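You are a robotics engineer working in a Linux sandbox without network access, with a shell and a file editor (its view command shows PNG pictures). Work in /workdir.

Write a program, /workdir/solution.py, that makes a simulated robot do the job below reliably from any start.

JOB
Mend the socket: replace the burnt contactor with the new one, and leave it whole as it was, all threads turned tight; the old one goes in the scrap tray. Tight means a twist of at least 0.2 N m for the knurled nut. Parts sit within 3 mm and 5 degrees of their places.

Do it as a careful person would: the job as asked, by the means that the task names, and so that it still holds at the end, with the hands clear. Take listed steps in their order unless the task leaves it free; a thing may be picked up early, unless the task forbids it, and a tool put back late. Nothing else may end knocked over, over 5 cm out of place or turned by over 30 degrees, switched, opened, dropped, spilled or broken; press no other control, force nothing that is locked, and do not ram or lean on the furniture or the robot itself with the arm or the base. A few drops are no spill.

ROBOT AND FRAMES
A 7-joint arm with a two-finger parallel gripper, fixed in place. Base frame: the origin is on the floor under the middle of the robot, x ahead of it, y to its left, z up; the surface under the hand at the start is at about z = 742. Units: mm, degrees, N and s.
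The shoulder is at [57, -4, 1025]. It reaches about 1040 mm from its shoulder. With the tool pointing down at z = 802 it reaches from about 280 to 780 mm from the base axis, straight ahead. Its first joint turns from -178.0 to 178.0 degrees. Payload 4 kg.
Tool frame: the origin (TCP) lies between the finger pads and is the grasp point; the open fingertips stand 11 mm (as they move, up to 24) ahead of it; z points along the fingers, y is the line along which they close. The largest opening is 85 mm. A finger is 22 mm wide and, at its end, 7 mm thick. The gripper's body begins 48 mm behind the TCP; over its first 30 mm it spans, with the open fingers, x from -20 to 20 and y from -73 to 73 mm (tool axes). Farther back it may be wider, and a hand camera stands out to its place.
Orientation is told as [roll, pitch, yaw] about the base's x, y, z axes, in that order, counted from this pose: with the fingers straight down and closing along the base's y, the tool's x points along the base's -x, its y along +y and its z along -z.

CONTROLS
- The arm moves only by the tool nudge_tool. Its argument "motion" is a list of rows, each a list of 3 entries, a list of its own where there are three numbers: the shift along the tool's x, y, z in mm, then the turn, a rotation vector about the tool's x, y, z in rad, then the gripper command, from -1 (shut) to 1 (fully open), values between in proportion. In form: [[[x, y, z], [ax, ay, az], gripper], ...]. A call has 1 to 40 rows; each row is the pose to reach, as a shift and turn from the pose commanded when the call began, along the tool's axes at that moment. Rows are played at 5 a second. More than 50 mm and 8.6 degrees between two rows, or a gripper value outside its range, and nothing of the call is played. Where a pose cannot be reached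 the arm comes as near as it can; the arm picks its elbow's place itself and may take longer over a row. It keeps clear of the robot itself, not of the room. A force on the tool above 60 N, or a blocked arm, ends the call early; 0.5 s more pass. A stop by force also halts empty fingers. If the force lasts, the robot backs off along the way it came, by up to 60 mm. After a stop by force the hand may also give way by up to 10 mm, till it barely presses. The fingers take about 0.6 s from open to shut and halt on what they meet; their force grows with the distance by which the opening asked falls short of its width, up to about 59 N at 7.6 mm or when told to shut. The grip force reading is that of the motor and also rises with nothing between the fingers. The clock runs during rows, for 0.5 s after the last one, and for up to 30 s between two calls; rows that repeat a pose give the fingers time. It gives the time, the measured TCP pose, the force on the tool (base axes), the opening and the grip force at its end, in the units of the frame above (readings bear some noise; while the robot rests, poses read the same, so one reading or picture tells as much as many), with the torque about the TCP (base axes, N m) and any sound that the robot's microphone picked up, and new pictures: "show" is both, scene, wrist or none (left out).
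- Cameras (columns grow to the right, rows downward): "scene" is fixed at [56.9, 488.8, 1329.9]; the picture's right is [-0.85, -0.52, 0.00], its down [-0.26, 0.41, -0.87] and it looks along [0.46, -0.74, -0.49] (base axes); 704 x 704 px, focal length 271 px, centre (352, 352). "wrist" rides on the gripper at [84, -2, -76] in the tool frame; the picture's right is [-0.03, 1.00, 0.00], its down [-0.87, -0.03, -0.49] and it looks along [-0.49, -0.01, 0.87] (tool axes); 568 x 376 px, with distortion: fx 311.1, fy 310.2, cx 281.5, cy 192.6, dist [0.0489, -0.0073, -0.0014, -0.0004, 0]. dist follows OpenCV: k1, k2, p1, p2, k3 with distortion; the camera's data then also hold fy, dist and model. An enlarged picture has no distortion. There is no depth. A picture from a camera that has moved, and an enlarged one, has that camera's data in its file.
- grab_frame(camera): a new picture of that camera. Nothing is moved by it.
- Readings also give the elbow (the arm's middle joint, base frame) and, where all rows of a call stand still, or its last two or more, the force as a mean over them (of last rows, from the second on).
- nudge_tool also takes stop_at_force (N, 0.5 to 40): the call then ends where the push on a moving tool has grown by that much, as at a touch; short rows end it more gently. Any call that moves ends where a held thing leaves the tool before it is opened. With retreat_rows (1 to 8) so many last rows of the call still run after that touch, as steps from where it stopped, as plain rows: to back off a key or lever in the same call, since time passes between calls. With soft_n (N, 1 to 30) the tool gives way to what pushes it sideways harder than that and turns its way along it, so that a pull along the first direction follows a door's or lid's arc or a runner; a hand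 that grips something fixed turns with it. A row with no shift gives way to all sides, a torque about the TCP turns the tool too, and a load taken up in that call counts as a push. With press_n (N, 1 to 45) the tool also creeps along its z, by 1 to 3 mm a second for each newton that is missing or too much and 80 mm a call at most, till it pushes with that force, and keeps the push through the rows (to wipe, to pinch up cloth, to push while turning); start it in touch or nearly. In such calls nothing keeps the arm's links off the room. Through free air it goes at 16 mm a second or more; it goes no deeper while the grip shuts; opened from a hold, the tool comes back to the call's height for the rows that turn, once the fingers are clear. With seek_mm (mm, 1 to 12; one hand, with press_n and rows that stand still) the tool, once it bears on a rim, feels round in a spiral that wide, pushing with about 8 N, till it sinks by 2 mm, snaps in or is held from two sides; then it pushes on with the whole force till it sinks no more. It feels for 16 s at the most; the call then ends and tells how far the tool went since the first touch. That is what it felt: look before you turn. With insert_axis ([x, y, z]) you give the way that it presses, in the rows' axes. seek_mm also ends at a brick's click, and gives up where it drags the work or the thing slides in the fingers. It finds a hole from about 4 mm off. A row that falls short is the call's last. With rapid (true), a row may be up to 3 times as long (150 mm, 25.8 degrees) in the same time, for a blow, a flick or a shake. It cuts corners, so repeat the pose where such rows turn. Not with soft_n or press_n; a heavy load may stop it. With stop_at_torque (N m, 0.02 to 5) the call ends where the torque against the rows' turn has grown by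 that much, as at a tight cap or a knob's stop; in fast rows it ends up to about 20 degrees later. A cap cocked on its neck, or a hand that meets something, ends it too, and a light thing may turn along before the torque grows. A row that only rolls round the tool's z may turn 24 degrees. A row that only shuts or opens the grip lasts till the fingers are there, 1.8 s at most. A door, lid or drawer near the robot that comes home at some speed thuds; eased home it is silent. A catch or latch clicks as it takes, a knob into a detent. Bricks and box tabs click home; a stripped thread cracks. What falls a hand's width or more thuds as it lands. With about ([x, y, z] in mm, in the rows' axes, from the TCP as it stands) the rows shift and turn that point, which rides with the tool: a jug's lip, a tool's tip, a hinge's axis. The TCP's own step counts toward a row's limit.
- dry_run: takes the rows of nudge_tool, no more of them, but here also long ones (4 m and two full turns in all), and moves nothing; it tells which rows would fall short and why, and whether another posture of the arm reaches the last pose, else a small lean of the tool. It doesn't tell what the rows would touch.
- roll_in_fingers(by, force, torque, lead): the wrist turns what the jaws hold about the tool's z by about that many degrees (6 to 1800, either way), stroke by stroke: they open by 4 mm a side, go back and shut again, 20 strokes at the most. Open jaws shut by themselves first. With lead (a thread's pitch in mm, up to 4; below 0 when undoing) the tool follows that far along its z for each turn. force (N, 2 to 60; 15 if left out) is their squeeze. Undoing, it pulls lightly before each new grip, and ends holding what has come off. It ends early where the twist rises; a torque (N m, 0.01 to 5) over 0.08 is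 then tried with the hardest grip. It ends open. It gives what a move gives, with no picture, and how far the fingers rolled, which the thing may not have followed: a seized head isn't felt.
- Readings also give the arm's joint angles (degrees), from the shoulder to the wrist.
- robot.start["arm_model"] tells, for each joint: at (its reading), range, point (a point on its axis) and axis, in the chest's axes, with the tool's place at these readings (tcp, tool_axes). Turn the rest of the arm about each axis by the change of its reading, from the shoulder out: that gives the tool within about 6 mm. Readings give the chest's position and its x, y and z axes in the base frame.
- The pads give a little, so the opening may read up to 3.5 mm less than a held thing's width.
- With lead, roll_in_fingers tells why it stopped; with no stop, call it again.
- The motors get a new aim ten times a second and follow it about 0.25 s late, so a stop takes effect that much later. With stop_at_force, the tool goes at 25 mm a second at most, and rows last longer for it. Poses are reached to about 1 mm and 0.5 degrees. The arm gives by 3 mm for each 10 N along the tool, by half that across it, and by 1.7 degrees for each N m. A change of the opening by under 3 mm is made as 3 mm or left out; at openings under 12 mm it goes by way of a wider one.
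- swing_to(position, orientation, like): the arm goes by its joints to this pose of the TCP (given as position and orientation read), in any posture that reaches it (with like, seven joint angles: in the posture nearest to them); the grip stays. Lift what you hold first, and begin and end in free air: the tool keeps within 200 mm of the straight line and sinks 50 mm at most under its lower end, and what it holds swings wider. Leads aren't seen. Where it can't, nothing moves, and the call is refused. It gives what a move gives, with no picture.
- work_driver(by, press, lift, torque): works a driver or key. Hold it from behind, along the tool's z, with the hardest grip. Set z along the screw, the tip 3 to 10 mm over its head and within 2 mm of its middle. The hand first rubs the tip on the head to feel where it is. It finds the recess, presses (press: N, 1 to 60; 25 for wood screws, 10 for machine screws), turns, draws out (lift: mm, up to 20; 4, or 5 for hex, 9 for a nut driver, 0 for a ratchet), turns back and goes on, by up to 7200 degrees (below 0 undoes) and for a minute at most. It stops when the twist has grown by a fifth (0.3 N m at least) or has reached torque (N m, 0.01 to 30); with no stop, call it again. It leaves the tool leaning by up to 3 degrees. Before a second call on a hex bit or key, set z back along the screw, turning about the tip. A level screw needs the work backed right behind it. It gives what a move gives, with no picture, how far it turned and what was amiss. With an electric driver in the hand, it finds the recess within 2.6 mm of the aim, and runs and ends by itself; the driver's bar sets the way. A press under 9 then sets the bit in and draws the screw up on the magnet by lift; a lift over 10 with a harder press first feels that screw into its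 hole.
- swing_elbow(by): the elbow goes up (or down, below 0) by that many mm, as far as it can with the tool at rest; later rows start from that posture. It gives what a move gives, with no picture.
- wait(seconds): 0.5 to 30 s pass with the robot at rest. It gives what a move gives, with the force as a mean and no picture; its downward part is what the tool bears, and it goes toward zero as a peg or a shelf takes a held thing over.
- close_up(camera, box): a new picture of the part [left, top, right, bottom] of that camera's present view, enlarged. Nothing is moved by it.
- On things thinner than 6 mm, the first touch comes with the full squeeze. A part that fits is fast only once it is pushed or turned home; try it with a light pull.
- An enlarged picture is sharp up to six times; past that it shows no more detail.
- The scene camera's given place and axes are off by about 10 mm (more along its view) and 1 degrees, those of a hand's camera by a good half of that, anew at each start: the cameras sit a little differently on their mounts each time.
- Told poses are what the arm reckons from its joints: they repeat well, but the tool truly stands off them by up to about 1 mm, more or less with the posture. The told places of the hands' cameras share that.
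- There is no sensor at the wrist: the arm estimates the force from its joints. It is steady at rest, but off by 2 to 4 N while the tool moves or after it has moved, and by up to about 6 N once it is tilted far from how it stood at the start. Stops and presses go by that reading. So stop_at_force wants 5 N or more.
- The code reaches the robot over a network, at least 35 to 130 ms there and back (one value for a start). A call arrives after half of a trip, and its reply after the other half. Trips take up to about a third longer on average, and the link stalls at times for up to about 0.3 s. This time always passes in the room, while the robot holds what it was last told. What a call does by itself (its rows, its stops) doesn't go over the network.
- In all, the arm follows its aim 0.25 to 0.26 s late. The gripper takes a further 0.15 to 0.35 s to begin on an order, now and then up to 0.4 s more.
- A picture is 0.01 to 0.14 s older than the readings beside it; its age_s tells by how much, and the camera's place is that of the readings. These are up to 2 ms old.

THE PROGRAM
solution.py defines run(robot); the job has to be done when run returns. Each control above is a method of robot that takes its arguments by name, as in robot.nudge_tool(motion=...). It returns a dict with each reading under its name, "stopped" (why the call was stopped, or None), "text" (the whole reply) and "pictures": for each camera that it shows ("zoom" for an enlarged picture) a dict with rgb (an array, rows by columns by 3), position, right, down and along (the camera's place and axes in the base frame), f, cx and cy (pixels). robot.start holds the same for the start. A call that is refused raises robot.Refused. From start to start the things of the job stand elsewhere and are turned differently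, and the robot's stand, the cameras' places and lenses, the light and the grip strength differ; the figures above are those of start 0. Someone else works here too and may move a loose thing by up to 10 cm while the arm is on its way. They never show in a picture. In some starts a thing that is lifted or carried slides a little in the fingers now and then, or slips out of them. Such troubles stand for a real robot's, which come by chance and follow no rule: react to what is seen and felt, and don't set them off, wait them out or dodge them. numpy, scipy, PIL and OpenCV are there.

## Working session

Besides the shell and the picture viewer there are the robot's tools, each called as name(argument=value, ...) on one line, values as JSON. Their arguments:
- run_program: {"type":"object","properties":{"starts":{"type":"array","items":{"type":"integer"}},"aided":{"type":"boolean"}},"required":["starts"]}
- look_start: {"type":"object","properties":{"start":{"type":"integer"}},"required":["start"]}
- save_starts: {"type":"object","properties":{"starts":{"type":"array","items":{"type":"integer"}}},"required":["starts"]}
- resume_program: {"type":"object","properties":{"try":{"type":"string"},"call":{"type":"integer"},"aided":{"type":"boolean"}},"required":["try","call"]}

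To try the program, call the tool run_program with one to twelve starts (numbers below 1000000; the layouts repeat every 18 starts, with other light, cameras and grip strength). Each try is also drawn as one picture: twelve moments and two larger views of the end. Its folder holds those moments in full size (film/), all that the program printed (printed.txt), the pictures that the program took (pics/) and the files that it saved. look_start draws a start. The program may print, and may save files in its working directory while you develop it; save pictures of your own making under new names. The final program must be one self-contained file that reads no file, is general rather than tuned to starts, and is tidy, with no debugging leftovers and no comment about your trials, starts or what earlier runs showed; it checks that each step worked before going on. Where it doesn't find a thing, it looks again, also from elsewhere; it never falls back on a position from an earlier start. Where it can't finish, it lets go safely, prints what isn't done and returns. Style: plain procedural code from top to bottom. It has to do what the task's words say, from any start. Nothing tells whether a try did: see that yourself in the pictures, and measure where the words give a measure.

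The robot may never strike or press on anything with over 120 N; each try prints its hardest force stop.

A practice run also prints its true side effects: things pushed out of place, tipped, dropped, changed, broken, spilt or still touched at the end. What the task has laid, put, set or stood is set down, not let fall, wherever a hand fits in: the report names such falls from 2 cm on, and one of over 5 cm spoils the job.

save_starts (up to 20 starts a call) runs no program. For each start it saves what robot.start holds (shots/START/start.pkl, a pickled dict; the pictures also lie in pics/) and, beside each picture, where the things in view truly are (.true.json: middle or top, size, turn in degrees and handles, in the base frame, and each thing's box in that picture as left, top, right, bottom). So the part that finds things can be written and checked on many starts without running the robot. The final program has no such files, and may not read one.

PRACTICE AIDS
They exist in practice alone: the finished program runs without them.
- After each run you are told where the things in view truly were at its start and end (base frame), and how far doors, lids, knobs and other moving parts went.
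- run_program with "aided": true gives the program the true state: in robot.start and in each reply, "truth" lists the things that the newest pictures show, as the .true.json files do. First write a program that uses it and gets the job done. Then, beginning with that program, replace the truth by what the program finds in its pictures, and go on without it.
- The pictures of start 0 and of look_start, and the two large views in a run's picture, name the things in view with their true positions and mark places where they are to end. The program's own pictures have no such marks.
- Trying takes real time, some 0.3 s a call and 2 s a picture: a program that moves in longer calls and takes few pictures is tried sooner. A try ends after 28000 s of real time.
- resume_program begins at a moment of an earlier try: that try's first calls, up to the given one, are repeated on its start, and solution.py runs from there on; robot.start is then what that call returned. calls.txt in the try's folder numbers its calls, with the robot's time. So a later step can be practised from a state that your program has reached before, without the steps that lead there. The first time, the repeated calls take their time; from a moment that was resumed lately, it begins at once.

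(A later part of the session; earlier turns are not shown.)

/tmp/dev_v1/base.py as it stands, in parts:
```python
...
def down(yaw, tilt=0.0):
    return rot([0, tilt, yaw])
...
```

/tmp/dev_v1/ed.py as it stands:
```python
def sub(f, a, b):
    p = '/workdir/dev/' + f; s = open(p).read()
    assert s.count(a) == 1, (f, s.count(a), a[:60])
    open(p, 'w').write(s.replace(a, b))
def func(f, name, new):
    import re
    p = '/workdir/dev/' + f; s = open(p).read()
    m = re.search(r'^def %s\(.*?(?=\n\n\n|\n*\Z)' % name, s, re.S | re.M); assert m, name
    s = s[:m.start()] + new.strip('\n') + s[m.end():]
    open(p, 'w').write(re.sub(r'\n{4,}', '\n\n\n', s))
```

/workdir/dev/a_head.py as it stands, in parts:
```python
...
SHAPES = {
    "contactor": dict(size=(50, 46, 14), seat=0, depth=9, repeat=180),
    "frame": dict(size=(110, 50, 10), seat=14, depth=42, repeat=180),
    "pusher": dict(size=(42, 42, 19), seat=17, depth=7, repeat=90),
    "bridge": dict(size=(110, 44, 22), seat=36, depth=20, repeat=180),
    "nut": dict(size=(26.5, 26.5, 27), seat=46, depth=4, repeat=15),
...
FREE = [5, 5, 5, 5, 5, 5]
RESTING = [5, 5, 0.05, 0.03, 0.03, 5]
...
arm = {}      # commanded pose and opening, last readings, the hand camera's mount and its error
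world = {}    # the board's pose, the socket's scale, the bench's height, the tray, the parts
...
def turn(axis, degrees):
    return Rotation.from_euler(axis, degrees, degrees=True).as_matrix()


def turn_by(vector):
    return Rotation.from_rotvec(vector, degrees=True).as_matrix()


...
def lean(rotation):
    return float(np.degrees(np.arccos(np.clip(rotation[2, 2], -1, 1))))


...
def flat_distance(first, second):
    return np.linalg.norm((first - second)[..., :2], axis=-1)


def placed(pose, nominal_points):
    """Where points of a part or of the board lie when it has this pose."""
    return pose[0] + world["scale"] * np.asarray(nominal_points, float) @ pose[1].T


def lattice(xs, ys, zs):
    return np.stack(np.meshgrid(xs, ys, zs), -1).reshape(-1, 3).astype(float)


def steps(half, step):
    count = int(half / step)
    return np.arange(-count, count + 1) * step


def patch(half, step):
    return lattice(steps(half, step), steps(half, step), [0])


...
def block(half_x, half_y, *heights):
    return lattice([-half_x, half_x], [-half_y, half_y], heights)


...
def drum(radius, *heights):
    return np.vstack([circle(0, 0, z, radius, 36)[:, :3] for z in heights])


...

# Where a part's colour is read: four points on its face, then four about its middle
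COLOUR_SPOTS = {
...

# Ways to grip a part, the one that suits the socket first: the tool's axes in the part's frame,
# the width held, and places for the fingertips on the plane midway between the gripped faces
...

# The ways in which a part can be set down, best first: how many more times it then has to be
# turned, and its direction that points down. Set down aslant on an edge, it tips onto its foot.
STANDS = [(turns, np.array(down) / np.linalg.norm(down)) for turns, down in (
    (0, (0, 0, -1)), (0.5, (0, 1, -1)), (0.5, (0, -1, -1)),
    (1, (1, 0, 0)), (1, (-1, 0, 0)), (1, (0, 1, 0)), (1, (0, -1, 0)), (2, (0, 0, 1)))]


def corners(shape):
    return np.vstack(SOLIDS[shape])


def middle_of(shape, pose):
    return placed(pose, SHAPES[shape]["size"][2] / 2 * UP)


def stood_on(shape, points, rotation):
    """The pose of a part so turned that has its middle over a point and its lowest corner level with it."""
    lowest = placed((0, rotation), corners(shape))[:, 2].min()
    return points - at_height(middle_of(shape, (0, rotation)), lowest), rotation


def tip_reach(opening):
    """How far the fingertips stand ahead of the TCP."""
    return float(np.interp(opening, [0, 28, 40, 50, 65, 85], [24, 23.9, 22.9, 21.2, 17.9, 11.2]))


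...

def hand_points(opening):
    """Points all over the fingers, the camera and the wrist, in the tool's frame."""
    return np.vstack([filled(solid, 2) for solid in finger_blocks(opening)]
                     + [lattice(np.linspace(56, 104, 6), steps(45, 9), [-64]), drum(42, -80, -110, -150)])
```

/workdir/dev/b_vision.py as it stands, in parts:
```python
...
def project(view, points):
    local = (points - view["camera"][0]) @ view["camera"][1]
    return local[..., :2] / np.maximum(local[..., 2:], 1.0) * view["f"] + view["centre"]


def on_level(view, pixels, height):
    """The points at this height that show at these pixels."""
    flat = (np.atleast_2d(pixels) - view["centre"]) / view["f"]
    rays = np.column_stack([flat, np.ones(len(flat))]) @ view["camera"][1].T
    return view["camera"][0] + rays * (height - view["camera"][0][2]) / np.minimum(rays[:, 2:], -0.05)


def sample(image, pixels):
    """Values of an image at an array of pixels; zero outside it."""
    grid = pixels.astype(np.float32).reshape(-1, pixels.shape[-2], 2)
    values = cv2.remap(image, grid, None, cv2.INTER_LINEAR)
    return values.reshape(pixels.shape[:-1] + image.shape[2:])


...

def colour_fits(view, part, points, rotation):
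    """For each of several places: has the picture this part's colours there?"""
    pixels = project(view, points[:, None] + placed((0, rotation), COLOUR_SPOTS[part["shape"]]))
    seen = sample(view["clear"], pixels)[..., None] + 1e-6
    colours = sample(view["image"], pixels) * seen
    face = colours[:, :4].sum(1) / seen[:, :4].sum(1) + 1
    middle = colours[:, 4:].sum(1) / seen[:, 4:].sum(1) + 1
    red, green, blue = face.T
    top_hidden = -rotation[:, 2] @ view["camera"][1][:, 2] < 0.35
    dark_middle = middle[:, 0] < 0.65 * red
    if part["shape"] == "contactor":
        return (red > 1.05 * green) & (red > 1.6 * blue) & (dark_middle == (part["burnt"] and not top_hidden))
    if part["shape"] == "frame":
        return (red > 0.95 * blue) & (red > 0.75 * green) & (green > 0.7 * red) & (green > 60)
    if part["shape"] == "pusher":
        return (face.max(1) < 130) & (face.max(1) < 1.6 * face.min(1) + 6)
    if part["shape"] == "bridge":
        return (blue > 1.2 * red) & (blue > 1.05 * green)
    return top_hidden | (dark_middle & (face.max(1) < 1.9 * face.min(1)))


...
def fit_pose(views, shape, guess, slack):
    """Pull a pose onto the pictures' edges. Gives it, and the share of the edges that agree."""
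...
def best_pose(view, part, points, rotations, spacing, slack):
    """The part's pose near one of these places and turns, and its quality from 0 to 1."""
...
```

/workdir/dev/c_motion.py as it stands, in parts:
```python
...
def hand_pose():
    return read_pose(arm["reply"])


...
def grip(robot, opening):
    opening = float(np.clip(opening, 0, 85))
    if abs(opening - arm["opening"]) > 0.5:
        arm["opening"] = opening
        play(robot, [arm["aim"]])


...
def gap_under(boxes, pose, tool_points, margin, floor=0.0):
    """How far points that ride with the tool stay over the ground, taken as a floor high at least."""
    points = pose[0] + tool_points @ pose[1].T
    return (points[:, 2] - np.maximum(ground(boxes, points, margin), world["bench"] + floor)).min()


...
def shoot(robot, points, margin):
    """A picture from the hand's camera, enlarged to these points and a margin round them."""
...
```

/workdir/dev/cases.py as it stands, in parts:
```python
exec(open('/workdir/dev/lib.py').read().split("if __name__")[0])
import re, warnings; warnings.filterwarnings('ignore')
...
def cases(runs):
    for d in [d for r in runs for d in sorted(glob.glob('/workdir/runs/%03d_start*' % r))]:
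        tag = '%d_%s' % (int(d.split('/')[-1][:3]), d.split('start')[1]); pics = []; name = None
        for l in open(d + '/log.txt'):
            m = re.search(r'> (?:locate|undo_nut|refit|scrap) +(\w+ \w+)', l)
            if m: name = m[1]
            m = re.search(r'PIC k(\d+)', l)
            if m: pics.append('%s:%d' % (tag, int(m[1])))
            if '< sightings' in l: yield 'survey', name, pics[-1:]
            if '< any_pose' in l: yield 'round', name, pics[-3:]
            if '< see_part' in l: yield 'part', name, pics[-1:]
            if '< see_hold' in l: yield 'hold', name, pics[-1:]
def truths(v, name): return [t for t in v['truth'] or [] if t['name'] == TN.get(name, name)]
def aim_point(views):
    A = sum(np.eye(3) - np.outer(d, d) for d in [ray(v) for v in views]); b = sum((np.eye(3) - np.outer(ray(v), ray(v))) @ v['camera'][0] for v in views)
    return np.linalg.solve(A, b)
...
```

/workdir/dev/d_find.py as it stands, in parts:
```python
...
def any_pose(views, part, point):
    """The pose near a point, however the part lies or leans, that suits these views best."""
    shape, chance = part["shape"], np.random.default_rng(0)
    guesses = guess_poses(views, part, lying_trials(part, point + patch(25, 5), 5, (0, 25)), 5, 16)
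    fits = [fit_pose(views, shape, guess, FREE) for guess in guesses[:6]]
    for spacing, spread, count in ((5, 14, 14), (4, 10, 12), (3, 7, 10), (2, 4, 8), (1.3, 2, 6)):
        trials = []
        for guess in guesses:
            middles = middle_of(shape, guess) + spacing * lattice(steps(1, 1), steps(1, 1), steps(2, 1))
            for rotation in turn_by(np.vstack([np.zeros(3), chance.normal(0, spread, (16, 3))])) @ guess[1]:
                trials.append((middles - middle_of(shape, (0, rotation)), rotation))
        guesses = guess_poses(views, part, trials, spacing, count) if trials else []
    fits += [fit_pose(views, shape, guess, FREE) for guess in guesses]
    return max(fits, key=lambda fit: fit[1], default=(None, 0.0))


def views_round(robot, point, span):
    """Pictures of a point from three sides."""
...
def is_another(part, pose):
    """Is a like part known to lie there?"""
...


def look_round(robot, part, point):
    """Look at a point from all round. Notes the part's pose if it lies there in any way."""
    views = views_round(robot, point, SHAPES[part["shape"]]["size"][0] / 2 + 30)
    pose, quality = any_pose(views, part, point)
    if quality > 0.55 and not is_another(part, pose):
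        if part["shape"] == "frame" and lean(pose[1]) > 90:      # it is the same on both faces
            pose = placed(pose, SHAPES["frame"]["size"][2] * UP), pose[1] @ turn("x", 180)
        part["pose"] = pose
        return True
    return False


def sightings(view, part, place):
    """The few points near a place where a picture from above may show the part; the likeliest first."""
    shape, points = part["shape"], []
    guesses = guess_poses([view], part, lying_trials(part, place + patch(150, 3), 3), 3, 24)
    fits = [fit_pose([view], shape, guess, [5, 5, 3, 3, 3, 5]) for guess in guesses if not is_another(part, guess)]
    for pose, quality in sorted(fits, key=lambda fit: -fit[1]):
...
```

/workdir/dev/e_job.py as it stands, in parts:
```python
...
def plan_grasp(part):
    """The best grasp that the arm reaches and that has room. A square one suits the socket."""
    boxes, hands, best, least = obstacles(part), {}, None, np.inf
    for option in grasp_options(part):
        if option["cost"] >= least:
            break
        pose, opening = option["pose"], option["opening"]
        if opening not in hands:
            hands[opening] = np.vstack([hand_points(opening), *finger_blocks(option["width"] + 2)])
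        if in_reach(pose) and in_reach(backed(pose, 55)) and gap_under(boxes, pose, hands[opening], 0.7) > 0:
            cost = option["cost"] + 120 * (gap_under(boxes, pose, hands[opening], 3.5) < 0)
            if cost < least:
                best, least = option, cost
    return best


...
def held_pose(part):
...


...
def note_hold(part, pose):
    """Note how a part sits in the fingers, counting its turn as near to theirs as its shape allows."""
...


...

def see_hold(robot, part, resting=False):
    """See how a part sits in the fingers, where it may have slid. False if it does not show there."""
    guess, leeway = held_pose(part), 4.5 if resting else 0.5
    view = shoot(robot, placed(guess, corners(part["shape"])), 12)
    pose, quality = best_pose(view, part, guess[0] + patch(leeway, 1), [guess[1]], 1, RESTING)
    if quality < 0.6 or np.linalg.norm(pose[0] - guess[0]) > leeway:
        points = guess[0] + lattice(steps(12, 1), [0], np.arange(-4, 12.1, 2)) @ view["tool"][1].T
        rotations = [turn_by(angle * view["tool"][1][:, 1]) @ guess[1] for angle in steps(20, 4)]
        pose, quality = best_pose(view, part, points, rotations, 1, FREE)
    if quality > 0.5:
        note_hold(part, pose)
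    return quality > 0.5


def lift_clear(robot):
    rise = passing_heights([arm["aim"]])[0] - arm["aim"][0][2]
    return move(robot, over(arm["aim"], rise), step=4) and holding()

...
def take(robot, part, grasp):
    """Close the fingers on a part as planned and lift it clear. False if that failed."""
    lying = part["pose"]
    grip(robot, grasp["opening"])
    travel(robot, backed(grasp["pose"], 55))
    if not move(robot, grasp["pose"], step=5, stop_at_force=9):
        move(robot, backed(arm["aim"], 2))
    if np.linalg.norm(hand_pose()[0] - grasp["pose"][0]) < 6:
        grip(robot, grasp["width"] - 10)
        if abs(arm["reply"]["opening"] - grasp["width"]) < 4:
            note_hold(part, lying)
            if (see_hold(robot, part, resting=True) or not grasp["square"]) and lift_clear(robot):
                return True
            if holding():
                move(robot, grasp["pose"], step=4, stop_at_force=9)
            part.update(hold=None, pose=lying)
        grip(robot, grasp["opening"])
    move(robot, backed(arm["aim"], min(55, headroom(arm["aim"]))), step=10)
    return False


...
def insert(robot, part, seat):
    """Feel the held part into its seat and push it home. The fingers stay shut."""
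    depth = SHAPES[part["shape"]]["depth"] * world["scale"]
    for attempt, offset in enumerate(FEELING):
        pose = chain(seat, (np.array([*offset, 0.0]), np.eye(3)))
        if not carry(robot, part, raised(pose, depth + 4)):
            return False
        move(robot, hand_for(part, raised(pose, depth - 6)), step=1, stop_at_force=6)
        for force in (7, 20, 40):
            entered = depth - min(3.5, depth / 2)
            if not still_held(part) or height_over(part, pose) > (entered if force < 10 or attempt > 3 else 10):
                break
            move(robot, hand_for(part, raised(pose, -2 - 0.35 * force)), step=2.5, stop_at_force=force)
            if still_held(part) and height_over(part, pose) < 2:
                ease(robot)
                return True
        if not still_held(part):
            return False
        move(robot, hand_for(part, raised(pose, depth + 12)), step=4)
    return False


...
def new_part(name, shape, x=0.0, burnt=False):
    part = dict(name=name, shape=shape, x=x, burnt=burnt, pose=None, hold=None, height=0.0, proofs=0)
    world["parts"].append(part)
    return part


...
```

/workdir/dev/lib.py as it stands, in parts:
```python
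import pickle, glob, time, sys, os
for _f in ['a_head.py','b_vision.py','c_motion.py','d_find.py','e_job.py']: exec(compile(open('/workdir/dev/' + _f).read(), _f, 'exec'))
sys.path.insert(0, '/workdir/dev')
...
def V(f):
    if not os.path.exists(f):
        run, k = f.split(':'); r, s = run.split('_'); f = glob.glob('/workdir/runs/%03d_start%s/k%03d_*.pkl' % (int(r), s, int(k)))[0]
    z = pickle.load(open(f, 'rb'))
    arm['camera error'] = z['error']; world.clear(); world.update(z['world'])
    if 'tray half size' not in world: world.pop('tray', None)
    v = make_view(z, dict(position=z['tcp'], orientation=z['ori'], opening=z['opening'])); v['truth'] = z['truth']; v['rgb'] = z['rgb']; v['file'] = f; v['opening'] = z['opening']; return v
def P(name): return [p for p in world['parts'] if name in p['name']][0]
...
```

```bash
cd /workdir/dev; python3 - <<'EOF'
import sys; sys.path.insert(0, '/workdir/dev')
from ed import *
func('b_vision.py', 'colour_fits', '''
def colour_fits(view, part, points, rotation):
    """For each of several places: has the picture this part's colours there?"""
    pixels = project(view, points[:, None] + placed((0, rotation), COLOUR_SPOTS[part["shape"]]))
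    seen = sample(view["clear"], pixels)[..., None] + 1e-6
    colours = sample(view["image"], pixels) * seen
    red, green, blue = (colours[:, :4].sum(1) / seen[:, :4].sum(1) + 1).T
    if part["shape"] == "bridge":
        return (blue > 1.35 * red) & (blue > 1.1 * green)
    if part["shape"] == "contactor":
        scorched = colours[:, 4:, 0].sum(1) / seen[:, 4:, 0].sum(1) < 0.65 * red
        sight = view["camera"][0] - points
        top_shows = sight @ rotation[:, 2] > 0.55 * np.linalg.norm(sight, axis=1)
        return (red > 1.05 * green) & (green > 1.45 * blue) & (~top_shows | (scorched == part["burnt"]))
    grey = (red > 0.8 * green) & (red < 1.35 * green) & (red > 0.85 * blue) & (red < 1.7 * blue)
    return grey & (green < 110 if part["shape"] == "pusher" else green > 50)
''')
s = open('a_head.py').read(); a = s.index("# Where a part's colour is read"); b = s.index('# Ways to grip')
s = s[:a] + '''# Where a part's colour is read: at four points, and on a contactor at four more among its pins
COLOUR_SPOTS = {
    "contactor": np.vstack([block(22, 9, 13), block(3, 3, 14)]),
    "frame": block(29, 12, 7),
    "pusher": block(13, 13, 14),
    "bridge": block(28, 12, 7),
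    "nut": block(4.5, 4.5, 23),
}

''' + s[b:]
a = s.index("# The ways in which a part can be set down"); b = s.index('def corners')
s = s[:a] + '''# The ways in which a part can be set down, best first: how many more times it then has to be
# turned, and its direction that points down. Left aslant on an edge, a plate tips onto its foot.
STANDS = {shape: [(turns, np.array(down) / np.linalg.norm(down)) for turns, down in
                  [(0, (0, 0, -1)), (0.5, (0, 1, -1)), (0.5, (0, -1, -1))]
                  + [(0.7, (4, 0, -1)), (0.7, (-4, 0, -1))] * (shape in ("frame", "bridge"))
                  + [(1, (1, 0, 0)), (1, (-1, 0, 0)), (1, (0, 1, 0)), (1, (0, -1, 0)), (2, (0, 0, 1))]]
          for shape in SHAPES}


''' + s[b:]
open('a_head.py', 'w').write(s)
func('a_head.py', 'hand_points', '''
def hand_points(opening):
    """Points all over the fingers, the camera and the wrist, in the tool's frame."""
    points = [lattice(np.linspace(56, 104, 9), steps(45, 5), [-64]), drum(42, -80, -110, -150)]
    for behind in (0, 4, 8, 14, 20, 27, 34, 38, 42, 46, 50, 60, 70, 80):
        half = np.interp(behind, [27, 34, 48], [11, 14, 20])
        ys = opening / 2 + np.linspace(0, np.interp(behind, [0, 8, 27, 34, 48, 80], [7, 14, 14, 20, 34, 38]), 3)
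        points.append(lattice(np.linspace(-half, half, 7), [*ys, *-ys], [tip_reach(opening) - behind]))
    return np.vstack(points)
''')
f = 'd_find.py'
sub(f, '''    fits += [fit_pose(views, shape, guess, FREE) for guess in guesses]
    return max(fits, key=lambda fit: fit[1], default=(None, 0.0))''', '''    fits += [fit_pose(views, shape, guess, FREE) for guess in guesses]
    for pose, _ in sorted(fits, key=lambda fit: -fit[1])[:1]:
        fits += [fit_pose(views, shape, turned_in_place(shape, pose, turn("xz", angles)), FREE)
                 for angles in ((180, 0), (0, 90), (180, 90))]
    return max(fits, key=lambda fit: fit[1], default=(None, 0.0))''')
sub('a_head.py', '''def stood_on(''', '''def turned_in_place(shape, pose, own_turn):
    rotation = pose[1] @ own_turn
    return middle_of(shape, pose) - middle_of(shape, (0, rotation)), rotation


def stood_on(''')
func(f, 'look_round', '''
def look_round(robot, part, point):
    """Look at a point from all round. Notes the part's pose if it lies there in any way."""
    shape = part["shape"]
    views = views_round(robot, point, SHAPES[shape]["size"][0] / 2 + 30)
    pose, quality = any_pose(views, part, point)
    if part["pose"]:
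        as_left = fit_pose(views, shape, part["pose"], FREE)
        if as_left[1] > max(quality - 0.12, 0.6):
            pose, quality = as_left
    if quality < 0.6 or is_another(part, pose):
        return False
    if shape == "frame" and lean(pose[1]) > 90:      # its two faces are alike
        pose = turned_in_place(shape, pose, turn("x", 180))
    part["pose"] = pose
    return True
''')
f = 'e_job.py'
func(f, 'see_hold', '''
def see_hold(robot, part, resting=False):
    """See how a part sits in the fingers, where it may have slid. False if it does not show there."""
    guess = held_pose(part)
    view = shoot(robot, placed(guess, corners(part["shape"])), 12)
    fit = fit_pose([view], part["shape"], guess, RESTING)
    if resting:
        fit = max(fit, best_pose(view, part, guess[0] + patch(4, 1), [guess[1]], 1, RESTING), key=lambda fit: fit[1])
    if fit[1] < 0.65 or np.linalg.norm(fit[0][0] - guess[0]) > (4.5 if resting else 0.5):
        points = guess[0] + lattice(steps(12, 1), [0], np.arange(-4, 12.1, 2)) @ view["tool"][1].T
        rotations = [turn_by(angle * view["tool"][1][:, 1]) @ guess[1] for angle in steps(20, 4)]
        slid = best_pose(view, part, points, rotations, 1, FREE)
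        fit = slid if slid[1] > max(fit[1] - 0.02, 0.6) else fit
    if fit[1] > 0.6:
        note_hold(part, fit[0])
    return fit[1] > 0.5
''')
sub(f, '''            cost = option["cost"] + 120 * (gap_under(boxes, pose, hands[opening], 3.5) < 0)
''', '''            cost = option["cost"] + 120 * (gap_under(boxes, pose, hands[opening], 3.5) < 0)
            cost += sum(200 for point, rotation in part["failed grasps"]
                        if flat_distance(point, pose[0]) < 10 and abs(rotation[:, 1] @ pose[1][:, 1]) > 0.8)
''')
sub(f, '''    if np.linalg.norm(hand_pose()[0] - grasp["pose"][0]) < 6:
        grip(robot, grasp["width"] - 10)
        if abs(arm["reply"]["opening"] - grasp["width"]) < 4:
            note_hold(part, lying)
''', '''    part["failed grasps"].append(grasp["pose"])
    if np.linalg.norm(hand_pose()[0] - grasp["pose"][0]) < 6:
        grip(robot, grasp["width"] - 10)
        if abs(arm["reply"]["opening"] - grasp["width"]) < 4:
            part["failed grasps"].pop()
            note_hold(part, lying)
''')
sub(f, '''    world["parts"].append(part)''', '''    part["failed grasps"] = []
    world["parts"].append(part)''')
sub(f, "(entered if force < 10 or attempt > 3 else 10)", "(entered if force < 30 or attempt > 3 else min(entered, 10))")
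sub('lib.py', "    if 'tray half size'", "    [p.setdefault('failed grasps', []) for p in world['parts']]\n    if 'tray half size'")
EOF
cat > t11.py <<'EOF'
exec(open('/workdir/dev/cases.py').read())
from multiprocessing import Pool
kinds = sys.argv[1].split(',')
def one(c):
    kind, name, pics = c
    views = [V(p) for p in pics]; v = views[-1]; part = P(name); ts = truths(v, name) or truths(views[0], name)
    if kind == 'survey':
        place = on_level(v, [284, 188], world['bench'])[0]
        ts = [t for t in ts if np.abs(np.array(t['centre']) - place)[:2].max() < 150 and not is_another(part, stood_on(part['shape'], np.array(t['centre']), np.eye(3)))]
        s = sightings(v, part, place)
        hit = [i for i, p in enumerate(s) for t in ts if flat_distance(p, np.array(t['centre'])) < 20]
        return 'ok' if hit[:1] == [0] or (not ts and not s) else '%s %s n=%d rank=%s true=%s' % (pics[0], name, len(s), hit, [t['tilt'] for t in ts])
    if kind == 'round':
        point = aim_point(views); pose, q = any_pose(views, part, point)
        ts = [t for t in ts if flat_distance(np.array(t['centre']), point) < 30]
        if not ts: return 'ok' if q < 0.5 else '%s %s FALSE %.2f' % (pics[0], name, q)
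        if pose is None: return '%s %s NONE' % (pics[0], name)
        t = ts[0]; d = np.linalg.norm(middle_of(part['shape'], pose) - t['centre']); dl = abs(lean(pose[1]) - t['tilt'])
        if part['shape'] == 'frame': dl = min(dl, abs(180 - lean(pose[1]) - t['tilt']))
        return 'ok' if d < 2 and dl < 3 and q > 0.7 else '%s %s q %.2f d %.1f lean %.0f/%d' % (pics[0], name, q, d, lean(pose[1]), t['tilt'])
cs = [c for c in cases([int(r) for r in sys.argv[2:]]) if c[0] in kinds]
cv2.setNumThreads(1)
with Pool(2) as p: res = p.map(one, cs, 1)
print(res.count('ok'), 'ok of', len(res)); print('\n'.join(r for r in res if r != 'ok'))
EOF
time OMP_NUM_THREADS=1 python3 t11.py survey,round 12 15
```

```text
106 ok of 140
12_14:10 new contactor q 0.67 d 0.5 lean 6/6
12_14:19 left nut q 0.70 d 1.3 lean 0/0
12_8:10 new contactor q 0.99 d 2.0 lean 0/0
15_0:22 finned bridge n=1 rank=[] true=[]
15_0:23 finned bridge FALSE 0.93
15_0:27 finned bridge FALSE 0.91
15_0:75 burnt contactor n=3 rank=[1] true=[0]
15_0:76 burnt contactor FALSE 0.82
15_13:59 guide frame n=2 rank=[1] true=[166]
15_13:66 guide frame n=2 rank=[] true=[]
15_13:67 guide frame FALSE 0.97
15_2:16 left nut n=3 rank=[] true=[]
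15_2:26 left nut n=3 rank=[] true=[]
15_3:32 guide frame n=3 rank=[] true=[]
15_3:33 guide frame FALSE 0.95
15_3:57 burnt contactor FALSE 0.93
15_3:61 burnt contactor n=2 rank=[] true=[]
15_3:62 burnt contactor FALSE 0.95
15_3:66 burnt contactor n=3 rank=[] true=[]
15_3:67 burnt contactor FALSE 0.91
15_3:77 burnt contactor FALSE 0.98
15_3:82 burnt contactor FALSE 0.96
15_3:87 burnt contactor FALSE 0.97
15_3:97 burnt contactor FALSE 0.91
15_5:10 new contactor n=2 rank=[] true=[]
15_5:18 left nut n=3 rank=[] true=[]
15_5:19 left nut FALSE 0.86
15_5:23 left nut FALSE 0.82
15_5:81 pusher block q 0.94 d 5.7 lean 179/0
15_6:36 pusher block q 0.88 d 6.1 lean 1/180
15_6:46 pusher block q 0.62 d 0.7 lean 91/90
15_6:94 left nut n=3 rank=[2] true=[90]
15_7:67 pusher block q 0.90 d 7.7 lean 179/0
15_9:45 burnt contactor FALSE 0.74
real	4m24.736s
user	8m34.209s
sys	0m9.898s
```

```bash
cd /workdir/dev; ls; wc -l *.py; cat a_head.py
```

```text
C
L
S
_resume.py
a_head.py
b_vision.py
base.py
base2.py
build.sh
c_motion.py
cases.py
chaos.py
d_find.py
e_job.py
ed.py
lib.py
mont.py
resume.py
t1.py
t10.py
t11.py
t2.py
t3.py
t4.py
t5.py
t6.py
t7.py
t8.py
t9.py
v0.py
z_dev.py
    19 _resume.py
   304 a_head.py
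   227 b_vision.py
    58 base.py
    64 base2.py
   226 c_motion.py
    21 cases.py
    22 chaos.py
   312 d_find.py
   492 e_job.py
    10 ed.py
    24 lib.py
    12 mont.py
    20 resume.py
    11 t1.py
    16 t10.py
    24 t11.py
    17 t2.py
    29 t3.py
    20 t4.py
    36 t5.py
     6 t6.py
    13 t7.py
    10 t8.py
    17 t9.py
    64 v0.py
    67 z_dev.py
  2141 total
"""Mend the test socket: swap the burnt contactor for the new one.

The socket is a stack on a fixed load board: contactor (on two dowels), guide frame (on two
studs), pusher block (in the frame's window), finned bridge (on the studs), two knurled nuts.

Lengths are in mm and angles in degrees. A pose is a pair (point, rotation matrix). A part's own
frame has its origin in the middle of its foot, x along its length and z up. The board's frame
has its origin under the contactor, x along the studs and y away from the robot. Sizes are
nominal; the scale of the socket at hand is measured and multiplies them.
"""
from itertools import combinations, product

import cv2
import numpy as np
from scipy.optimize import least_squares
from scipy.spatial import ConvexHull
from scipy.spatial.transform import Rotation

# The robot
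BENCH_ABOUT = 742.0                       # rough height of the bench, for the first look only
TOOL_DOWN = np.diag([-1.0, 1.0, -1.0])    # the tool's axes at orientation [0, 0, 0]
SHOULDER = np.array([60.0, 0.0, 1025.0])
UPPER_ARM, FOREARM, HAND_LENGTH = 421.0, 314.0, 309.5
ARM_LENGTH = 733.0                        # shoulder to wrist, all but stretched
WRIST_RANGE = (15.0, 345.0)               # the tool's yaw, counted from the arm's bearing
STROKE = (30.0, 330.0)                    # the part of that range used to turn a nut
UP = np.array([0.0, 0.0, 1.0])

# The socket
BOARD_HEIGHT = 22.0
STUD_X = 43.0
FIN_TOP = 58.0
NUT_TOP = 73.0
PITCH = 1.0
THREAD_LENGTH = 7.0
TIGHT = 0.2                               # N m; the least twist that each nut has to bear
FULL_TWIST = 0.55                         # N m; where turning stops, well over TIGHT and the noise
GOLD_PADS = np.array([[x, -42.0, 0.0] for x in np.linspace(-50, 50, 14)])

# What stands on the board's frame: the span in x, the span in y, and the top
BOARD_BLOCKS = [((-103, 103), (-77, 77), 0),                                # board
                ((-126, 126), (-60, 60), -13),                              # brackets
                ((-77, 77), (56, 68), 10),                                  # connectors
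                ((-86, -78), (-49, -9), 10), ((78, 86), (-49, -9), 10),     # capacitors
                ((-46, -40), (-3, 3), 58), ((40, 46), (-3, 3), 58),         # studs
                ((-21, -17), (-19, -15), 9.5), ((17, 21), (15, 19), 9.5)]   # dowels

# The scrap tray
TRAY_HEIGHT = 29.0
TRAY_FLOOR = 4.0
TRAY_WALL = 4.0

# size; height of the foot over the board when seated; depth of the fit; the turn after which
# the part looks the same again
SHAPES = {
    "contactor": dict(size=(50, 46, 14), seat=0, depth=9, repeat=180),
    "frame": dict(size=(110, 50, 10), seat=14, depth=42, repeat=180),
    "pusher": dict(size=(42, 42, 19), seat=17, depth=7, repeat=90),
    "bridge": dict(size=(110, 44, 22), seat=36, depth=20, repeat=180),
    "nut": dict(size=(26.5, 26.5, 27), seat=46, depth=4, repeat=15),
}
NUT_HEAD = 14.5                           # height over a nut's foot at which the fingertips take it

# How far a fit may move a part: three shifts and three turns, along and about the base's axes
FREE = [5, 5, 5, 5, 5, 5]
RESTING = [5, 5, 0.05, 0.03, 0.03, 5]

# Where a part is tried, one after another, when it catches on its way into its seat
FEELING = [(0, 0), (0, 0), (1.2, 0), (-1.2, 0), (0, 1.1), (0, -1.1), (2.4, 0), (-2.4, 0),
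           (1.2, 1.1), (-1.2, -1.1), (1.2, -1.1), (-1.2, 1.1)]

arm = {}      # commanded pose and opening, last readings, the hand camera's mount and its error
world = {}    # the board's pose, the socket's scale, the bench's height, the tray, the parts


class GiveUp(Exception):
    """The job cannot go on; the message tells what was seen."""


# ---------------------------------------------------------------- geometry

def turn(axis, degrees):
    return Rotation.from_euler(axis, degrees, degrees=True).as_matrix()


def turn_by(vector):
    return Rotation.from_rotvec(vector, degrees=True).as_matrix()


def turn_onto(first, second):
    """The least turn that takes one unit vector to another."""
    axis = np.cross(first, second)
    sine = np.linalg.norm(axis)
    return turn_by(axis / (sine + 1e-12) * np.degrees(np.arctan2(sine, first @ second)))


def wrap(angle, period=360.0):
    return (angle + period / 2) % period - period / 2


def heading(vector):
    return float(np.degrees(np.arctan2(vector[1], vector[0])))


def lean(rotation):
    return float(np.degrees(np.arccos(np.clip(rotation[2, 2], -1, 1))))


def chain(outer, inner):
    return outer[0] + outer[1] @ inner[0], outer[1] @ inner[1]


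def inverse(pose):
    return -pose[1].T @ pose[0], pose[1].T


def raised(pose, by):
    return pose[0] + by * UP, pose[1]


def backed(pose, by):
    return pose[0] - by * pose[1][:, 2], pose[1]


def at_height(point, height):
    return np.array([point[0], point[1], height])


def flat_distance(first, second):
    return np.linalg.norm((first - second)[..., :2], axis=-1)


def placed(pose, nominal_points):
    """Where points of a part or of the board lie when it has this pose."""
    return pose[0] + world["scale"] * np.asarray(nominal_points, float) @ pose[1].T


def lattice(xs, ys, zs):
    return np.stack(np.meshgrid(xs, ys, zs), -1).reshape(-1, 3).astype(float)


def steps(half, step):
    count = int(half / step)
    return np.arange(-count, count + 1) * step


def patch(half, step):
    return lattice(steps(half, step), steps(half, step), [0])


# ---------------------------------------------------------------- models of the parts and the hand

def line(start, end, spacing):
    """Rows of point and direction along a straight edge."""
    start, end = np.array(start, float), np.array(end, float)
    length = np.linalg.norm(end - start)
    count = max(2, int(length / spacing))
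    points = start + np.outer((np.arange(count) + 0.5) / count, end - start)
    return np.hstack([points, np.tile((end - start) / length, (count, 1))])


def rectangle(half_x, half_y, z, spacing):
    x, y = half_x - 0.7, half_y - 0.7
    return np.vstack([line((-x, side * half_y, z), (x, side * half_y, z), spacing) for side in (-1, 1)]
                     + [line((side * half_x, -y, z), (side * half_x, y, z), spacing) for side in (-1, 1)])


def circle(x, y, z, radius, count):
    angles = np.arange(count) * 2 * np.pi / count
    cos, sin, zero = np.cos(angles), np.sin(angles), np.zeros(count)
    return np.column_stack([x + radius * cos, y + radius * sin, z + zero, -sin, cos, zero])


def posts(feet, top, spacing):
    return np.vstack([line(foot[:3], at_height(foot, top), spacing) for foot in feet])


def block(half_x, half_y, *heights):
    return lattice([-half_x, half_x], [-half_y, half_y], heights)


def block_edges(half_x, half_y, foot, top, spacing):
    return np.vstack([rectangle(half_x, half_y, top, spacing), rectangle(half_x, half_y, foot, 1.5 * spacing),
                      posts(block(half_x, half_y, foot), top, 1.5 * spacing)])


def hole_pair(x, y, top, radius):
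    return np.vstack([circle(side * x, side * y, z, radius, 20) for side in (-1, 1) for z in (0, top)])


def drum(radius, *heights):
    return np.vstack([circle(0, 0, z, radius, 36)[:, :3] for z in heights])


# Corners of the convex solids that make up each part
SOLIDS = {
    "contactor": [block(25, 23, 0, 14)],
    "frame": [block(55, 25, 0, 10)],
    "pusher": [block(21, 21, 8, 18), block(15.4, 15.4, 0, 8)],
    "bridge": [block(54.8, 21.85, 0, 10), block(16.3, 19.5, 10, 22)],
    "nut": [np.vstack([drum(13, 15, 26), drum(11.3, 14, 27)]), drum(7.5, 0, 14)],
}
PLANES = {shape: [np.unique(ConvexHull(solid).equations.round(4), axis=0) for solid in solids]
          for shape, solids in SOLIDS.items()}

# Edges that show wherever they face the camera
CREASES = {
    "contactor": np.vstack([block_edges(25, 23, 0, 14, 2), hole_pair(19, 17, 14, 2.55)]),
    "frame": np.vstack([block_edges(55, 25, 0, 10, 3), hole_pair(STUD_X, 0, 10, 3.55),
                        rectangle(16.5, 16.5, 10, 3), rectangle(16.5, 16.5, 0, 3)]),
    "pusher": np.zeros((0, 6)),
    "bridge": np.vstack([block_edges(54.8, 21.85, 0, 10, 3), hole_pair(STUD_X, 0, 10, 3.55)]
                        + [line((x + side, -18, 22), (x + side, 18, 22), 7)
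                           for x in steps(15, 5) for side in (-1.3, 1.3)]),
    "nut": np.vstack([circle(0, 0, z, radius, 36) for z, radius in ((27, 3), (27, 11.3), (14, 11.3), (0, 3), (0, 7.5))]
                     + [posts(drum(13, 15), 26, 5)]),
}

# Edges that show only as a part of the outline
OUTLINES = {
    "pusher": np.vstack([block_edges(21, 21, 8, 18, 1.3), block_edges(15.4, 15.4, 0, 8, 1.3)]),
    "nut": np.vstack([circle(0, 0, 15, 13, 36), circle(0, 0, 26, 13, 36), posts(drum(7.5, 0), 14, 1.5)]),
}

# Where a part's colour is read: at four points, and on a contactor at four more among its pins
COLOUR_SPOTS = {
    "contactor": np.vstack([block(22, 9, 13), block(3, 3, 14)]),
    "frame": block(29, 12, 7),
    "pusher": block(13, 13, 14),
    "bridge": block(28, 12, 7),
    "nut": block(4.5, 4.5, 23),
}

# Ways to grip a part, the one that suits the socket first: the tool's axes in the part's frame,
# the width held, and places for the fingertips on the plane midway between the gripped faces
GRIPS = {
    "contactor": [(TOOL_DOWN, 46, lattice(steps(24, 4), [0], np.arange(3, 14, 2))),
                  (turn("z", 90) @ TOOL_DOWN, 50, lattice([0], steps(20, 4), np.arange(3, 14, 2)))],
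    "frame": [(TOOL_DOWN, 50, lattice(steps(52, 4), [0], np.arange(1.5, 10, 2)))],
    "pusher": [(TOOL_DOWN, 42, lattice(steps(20, 4), [0], np.arange(9, 19, 2)))],
    "bridge": [(TOOL_DOWN, 44, lattice(steps(52, 4), [0], np.arange(1.5, 10, 2)))],
    "nut": [(TOOL_DOWN, 26.5, lattice(steps(8, 4), [0], np.arange(NUT_HEAD, 27, 2)))],
}
for plate, way_round in product(("frame", "bridge"), (90, -90)):
    GRIPS[plate].append((turn("x", way_round), 10, lattice([30, 34, 38], steps(20, 4), [5])))

# The ways in which a part can be set down, best first: how many more times it then has to be
# turned, and its direction that points down. Left aslant on an edge, a plate tips onto its foot.
STANDS = {shape: [(turns, np.array(down) / np.linalg.norm(down)) for turns, down in
                  [(0, (0, 0, -1)), (0.5, (0, 1, -1)), (0.5, (0, -1, -1))]
                  + [(0.7, (4, 0, -1)), (0.7, (-4, 0, -1))] * (shape in ("frame", "bridge"))
                  + [(1, (1, 0, 0)), (1, (-1, 0, 0)), (1, (0, 1, 0)), (1, (0, -1, 0)), (2, (0, 0, 1))]]
          for shape in SHAPES}


def corners(shape):
    return np.vstack(SOLIDS[shape])


def middle_of(shape, pose):
    return placed(pose, SHAPES[shape]["size"][2] / 2 * UP)


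def turned_in_place(shape, pose, own_turn):
    rotation = pose[1] @ own_turn
    return middle_of(shape, pose) - middle_of(shape, (0, rotation)), rotation


def stood_on(shape, points, rotation):
    """The pose of a part so turned that has its middle over a point and its lowest corner level with it."""
    lowest = placed((0, rotation), corners(shape))[:, 2].min()
    return points - at_height(middle_of(shape, (0, rotation)), lowest), rotation


def tip_reach(opening):
    """How far the fingertips stand ahead of the TCP."""
    return float(np.interp(opening, [0, 28, 40, 50, 65, 85], [24, 23.9, 22.9, 21.2, 17.9, 11.2]))


def finger_blocks(opening):
    """Corners of convex blocks that hold the fingers and their links, in the tool's frame."""
    inner, tip = opening / 2, tip_reach(opening)
    finger = np.vstack([lattice([-11, 11], [inner, inner + 7], [tip]),
                        lattice([-11, 11], [inner, inner + 14], [tip - 8, tip - 38])])
    links = np.vstack([lattice([-14, 14], [inner + 2, inner + 20], [tip - 34]),
                       lattice([-20, 20], [inner + 2, inner + 34], [tip - 48]),
                       lattice([-20, 20], [8, inner + 38], [-60])])
    return [solid * [1, side, 1] for solid in (finger, links) for side in (1, -1)]


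def filled(solid, count):
    """Points spread through a convex solid, along the lines between its corners."""
    pairs = np.array(list(combinations(solid[::len(solid) // 16 + 1], 2)))
    return np.vstack([solid, *np.linspace(pairs[:, 0], pairs[:, 1], count + 2)[1:-1]])


def hand_points(opening):
    """Points all over the fingers, the camera and the wrist, in the tool's frame."""
    points = [lattice(np.linspace(56, 104, 9), steps(45, 5), [-64]), drum(42, -80, -110, -150)]
    for behind in (0, 4, 8, 14, 20, 27, 34, 38, 42, 46, 50, 60, 70, 80):
        half = np.interp(behind, [27, 34, 48], [11, 14, 20])
        ys = opening / 2 + np.linspace(0, np.interp(behind, [0, 8, 27, 34, 48, 80], [7, 14, 14, 20, 34, 38]), 3)
        points.append(lattice(np.linspace(-half, half, 7), [*ys, *-ys], [tip_reach(opening) - behind]))
    return np.vstack(points)
```

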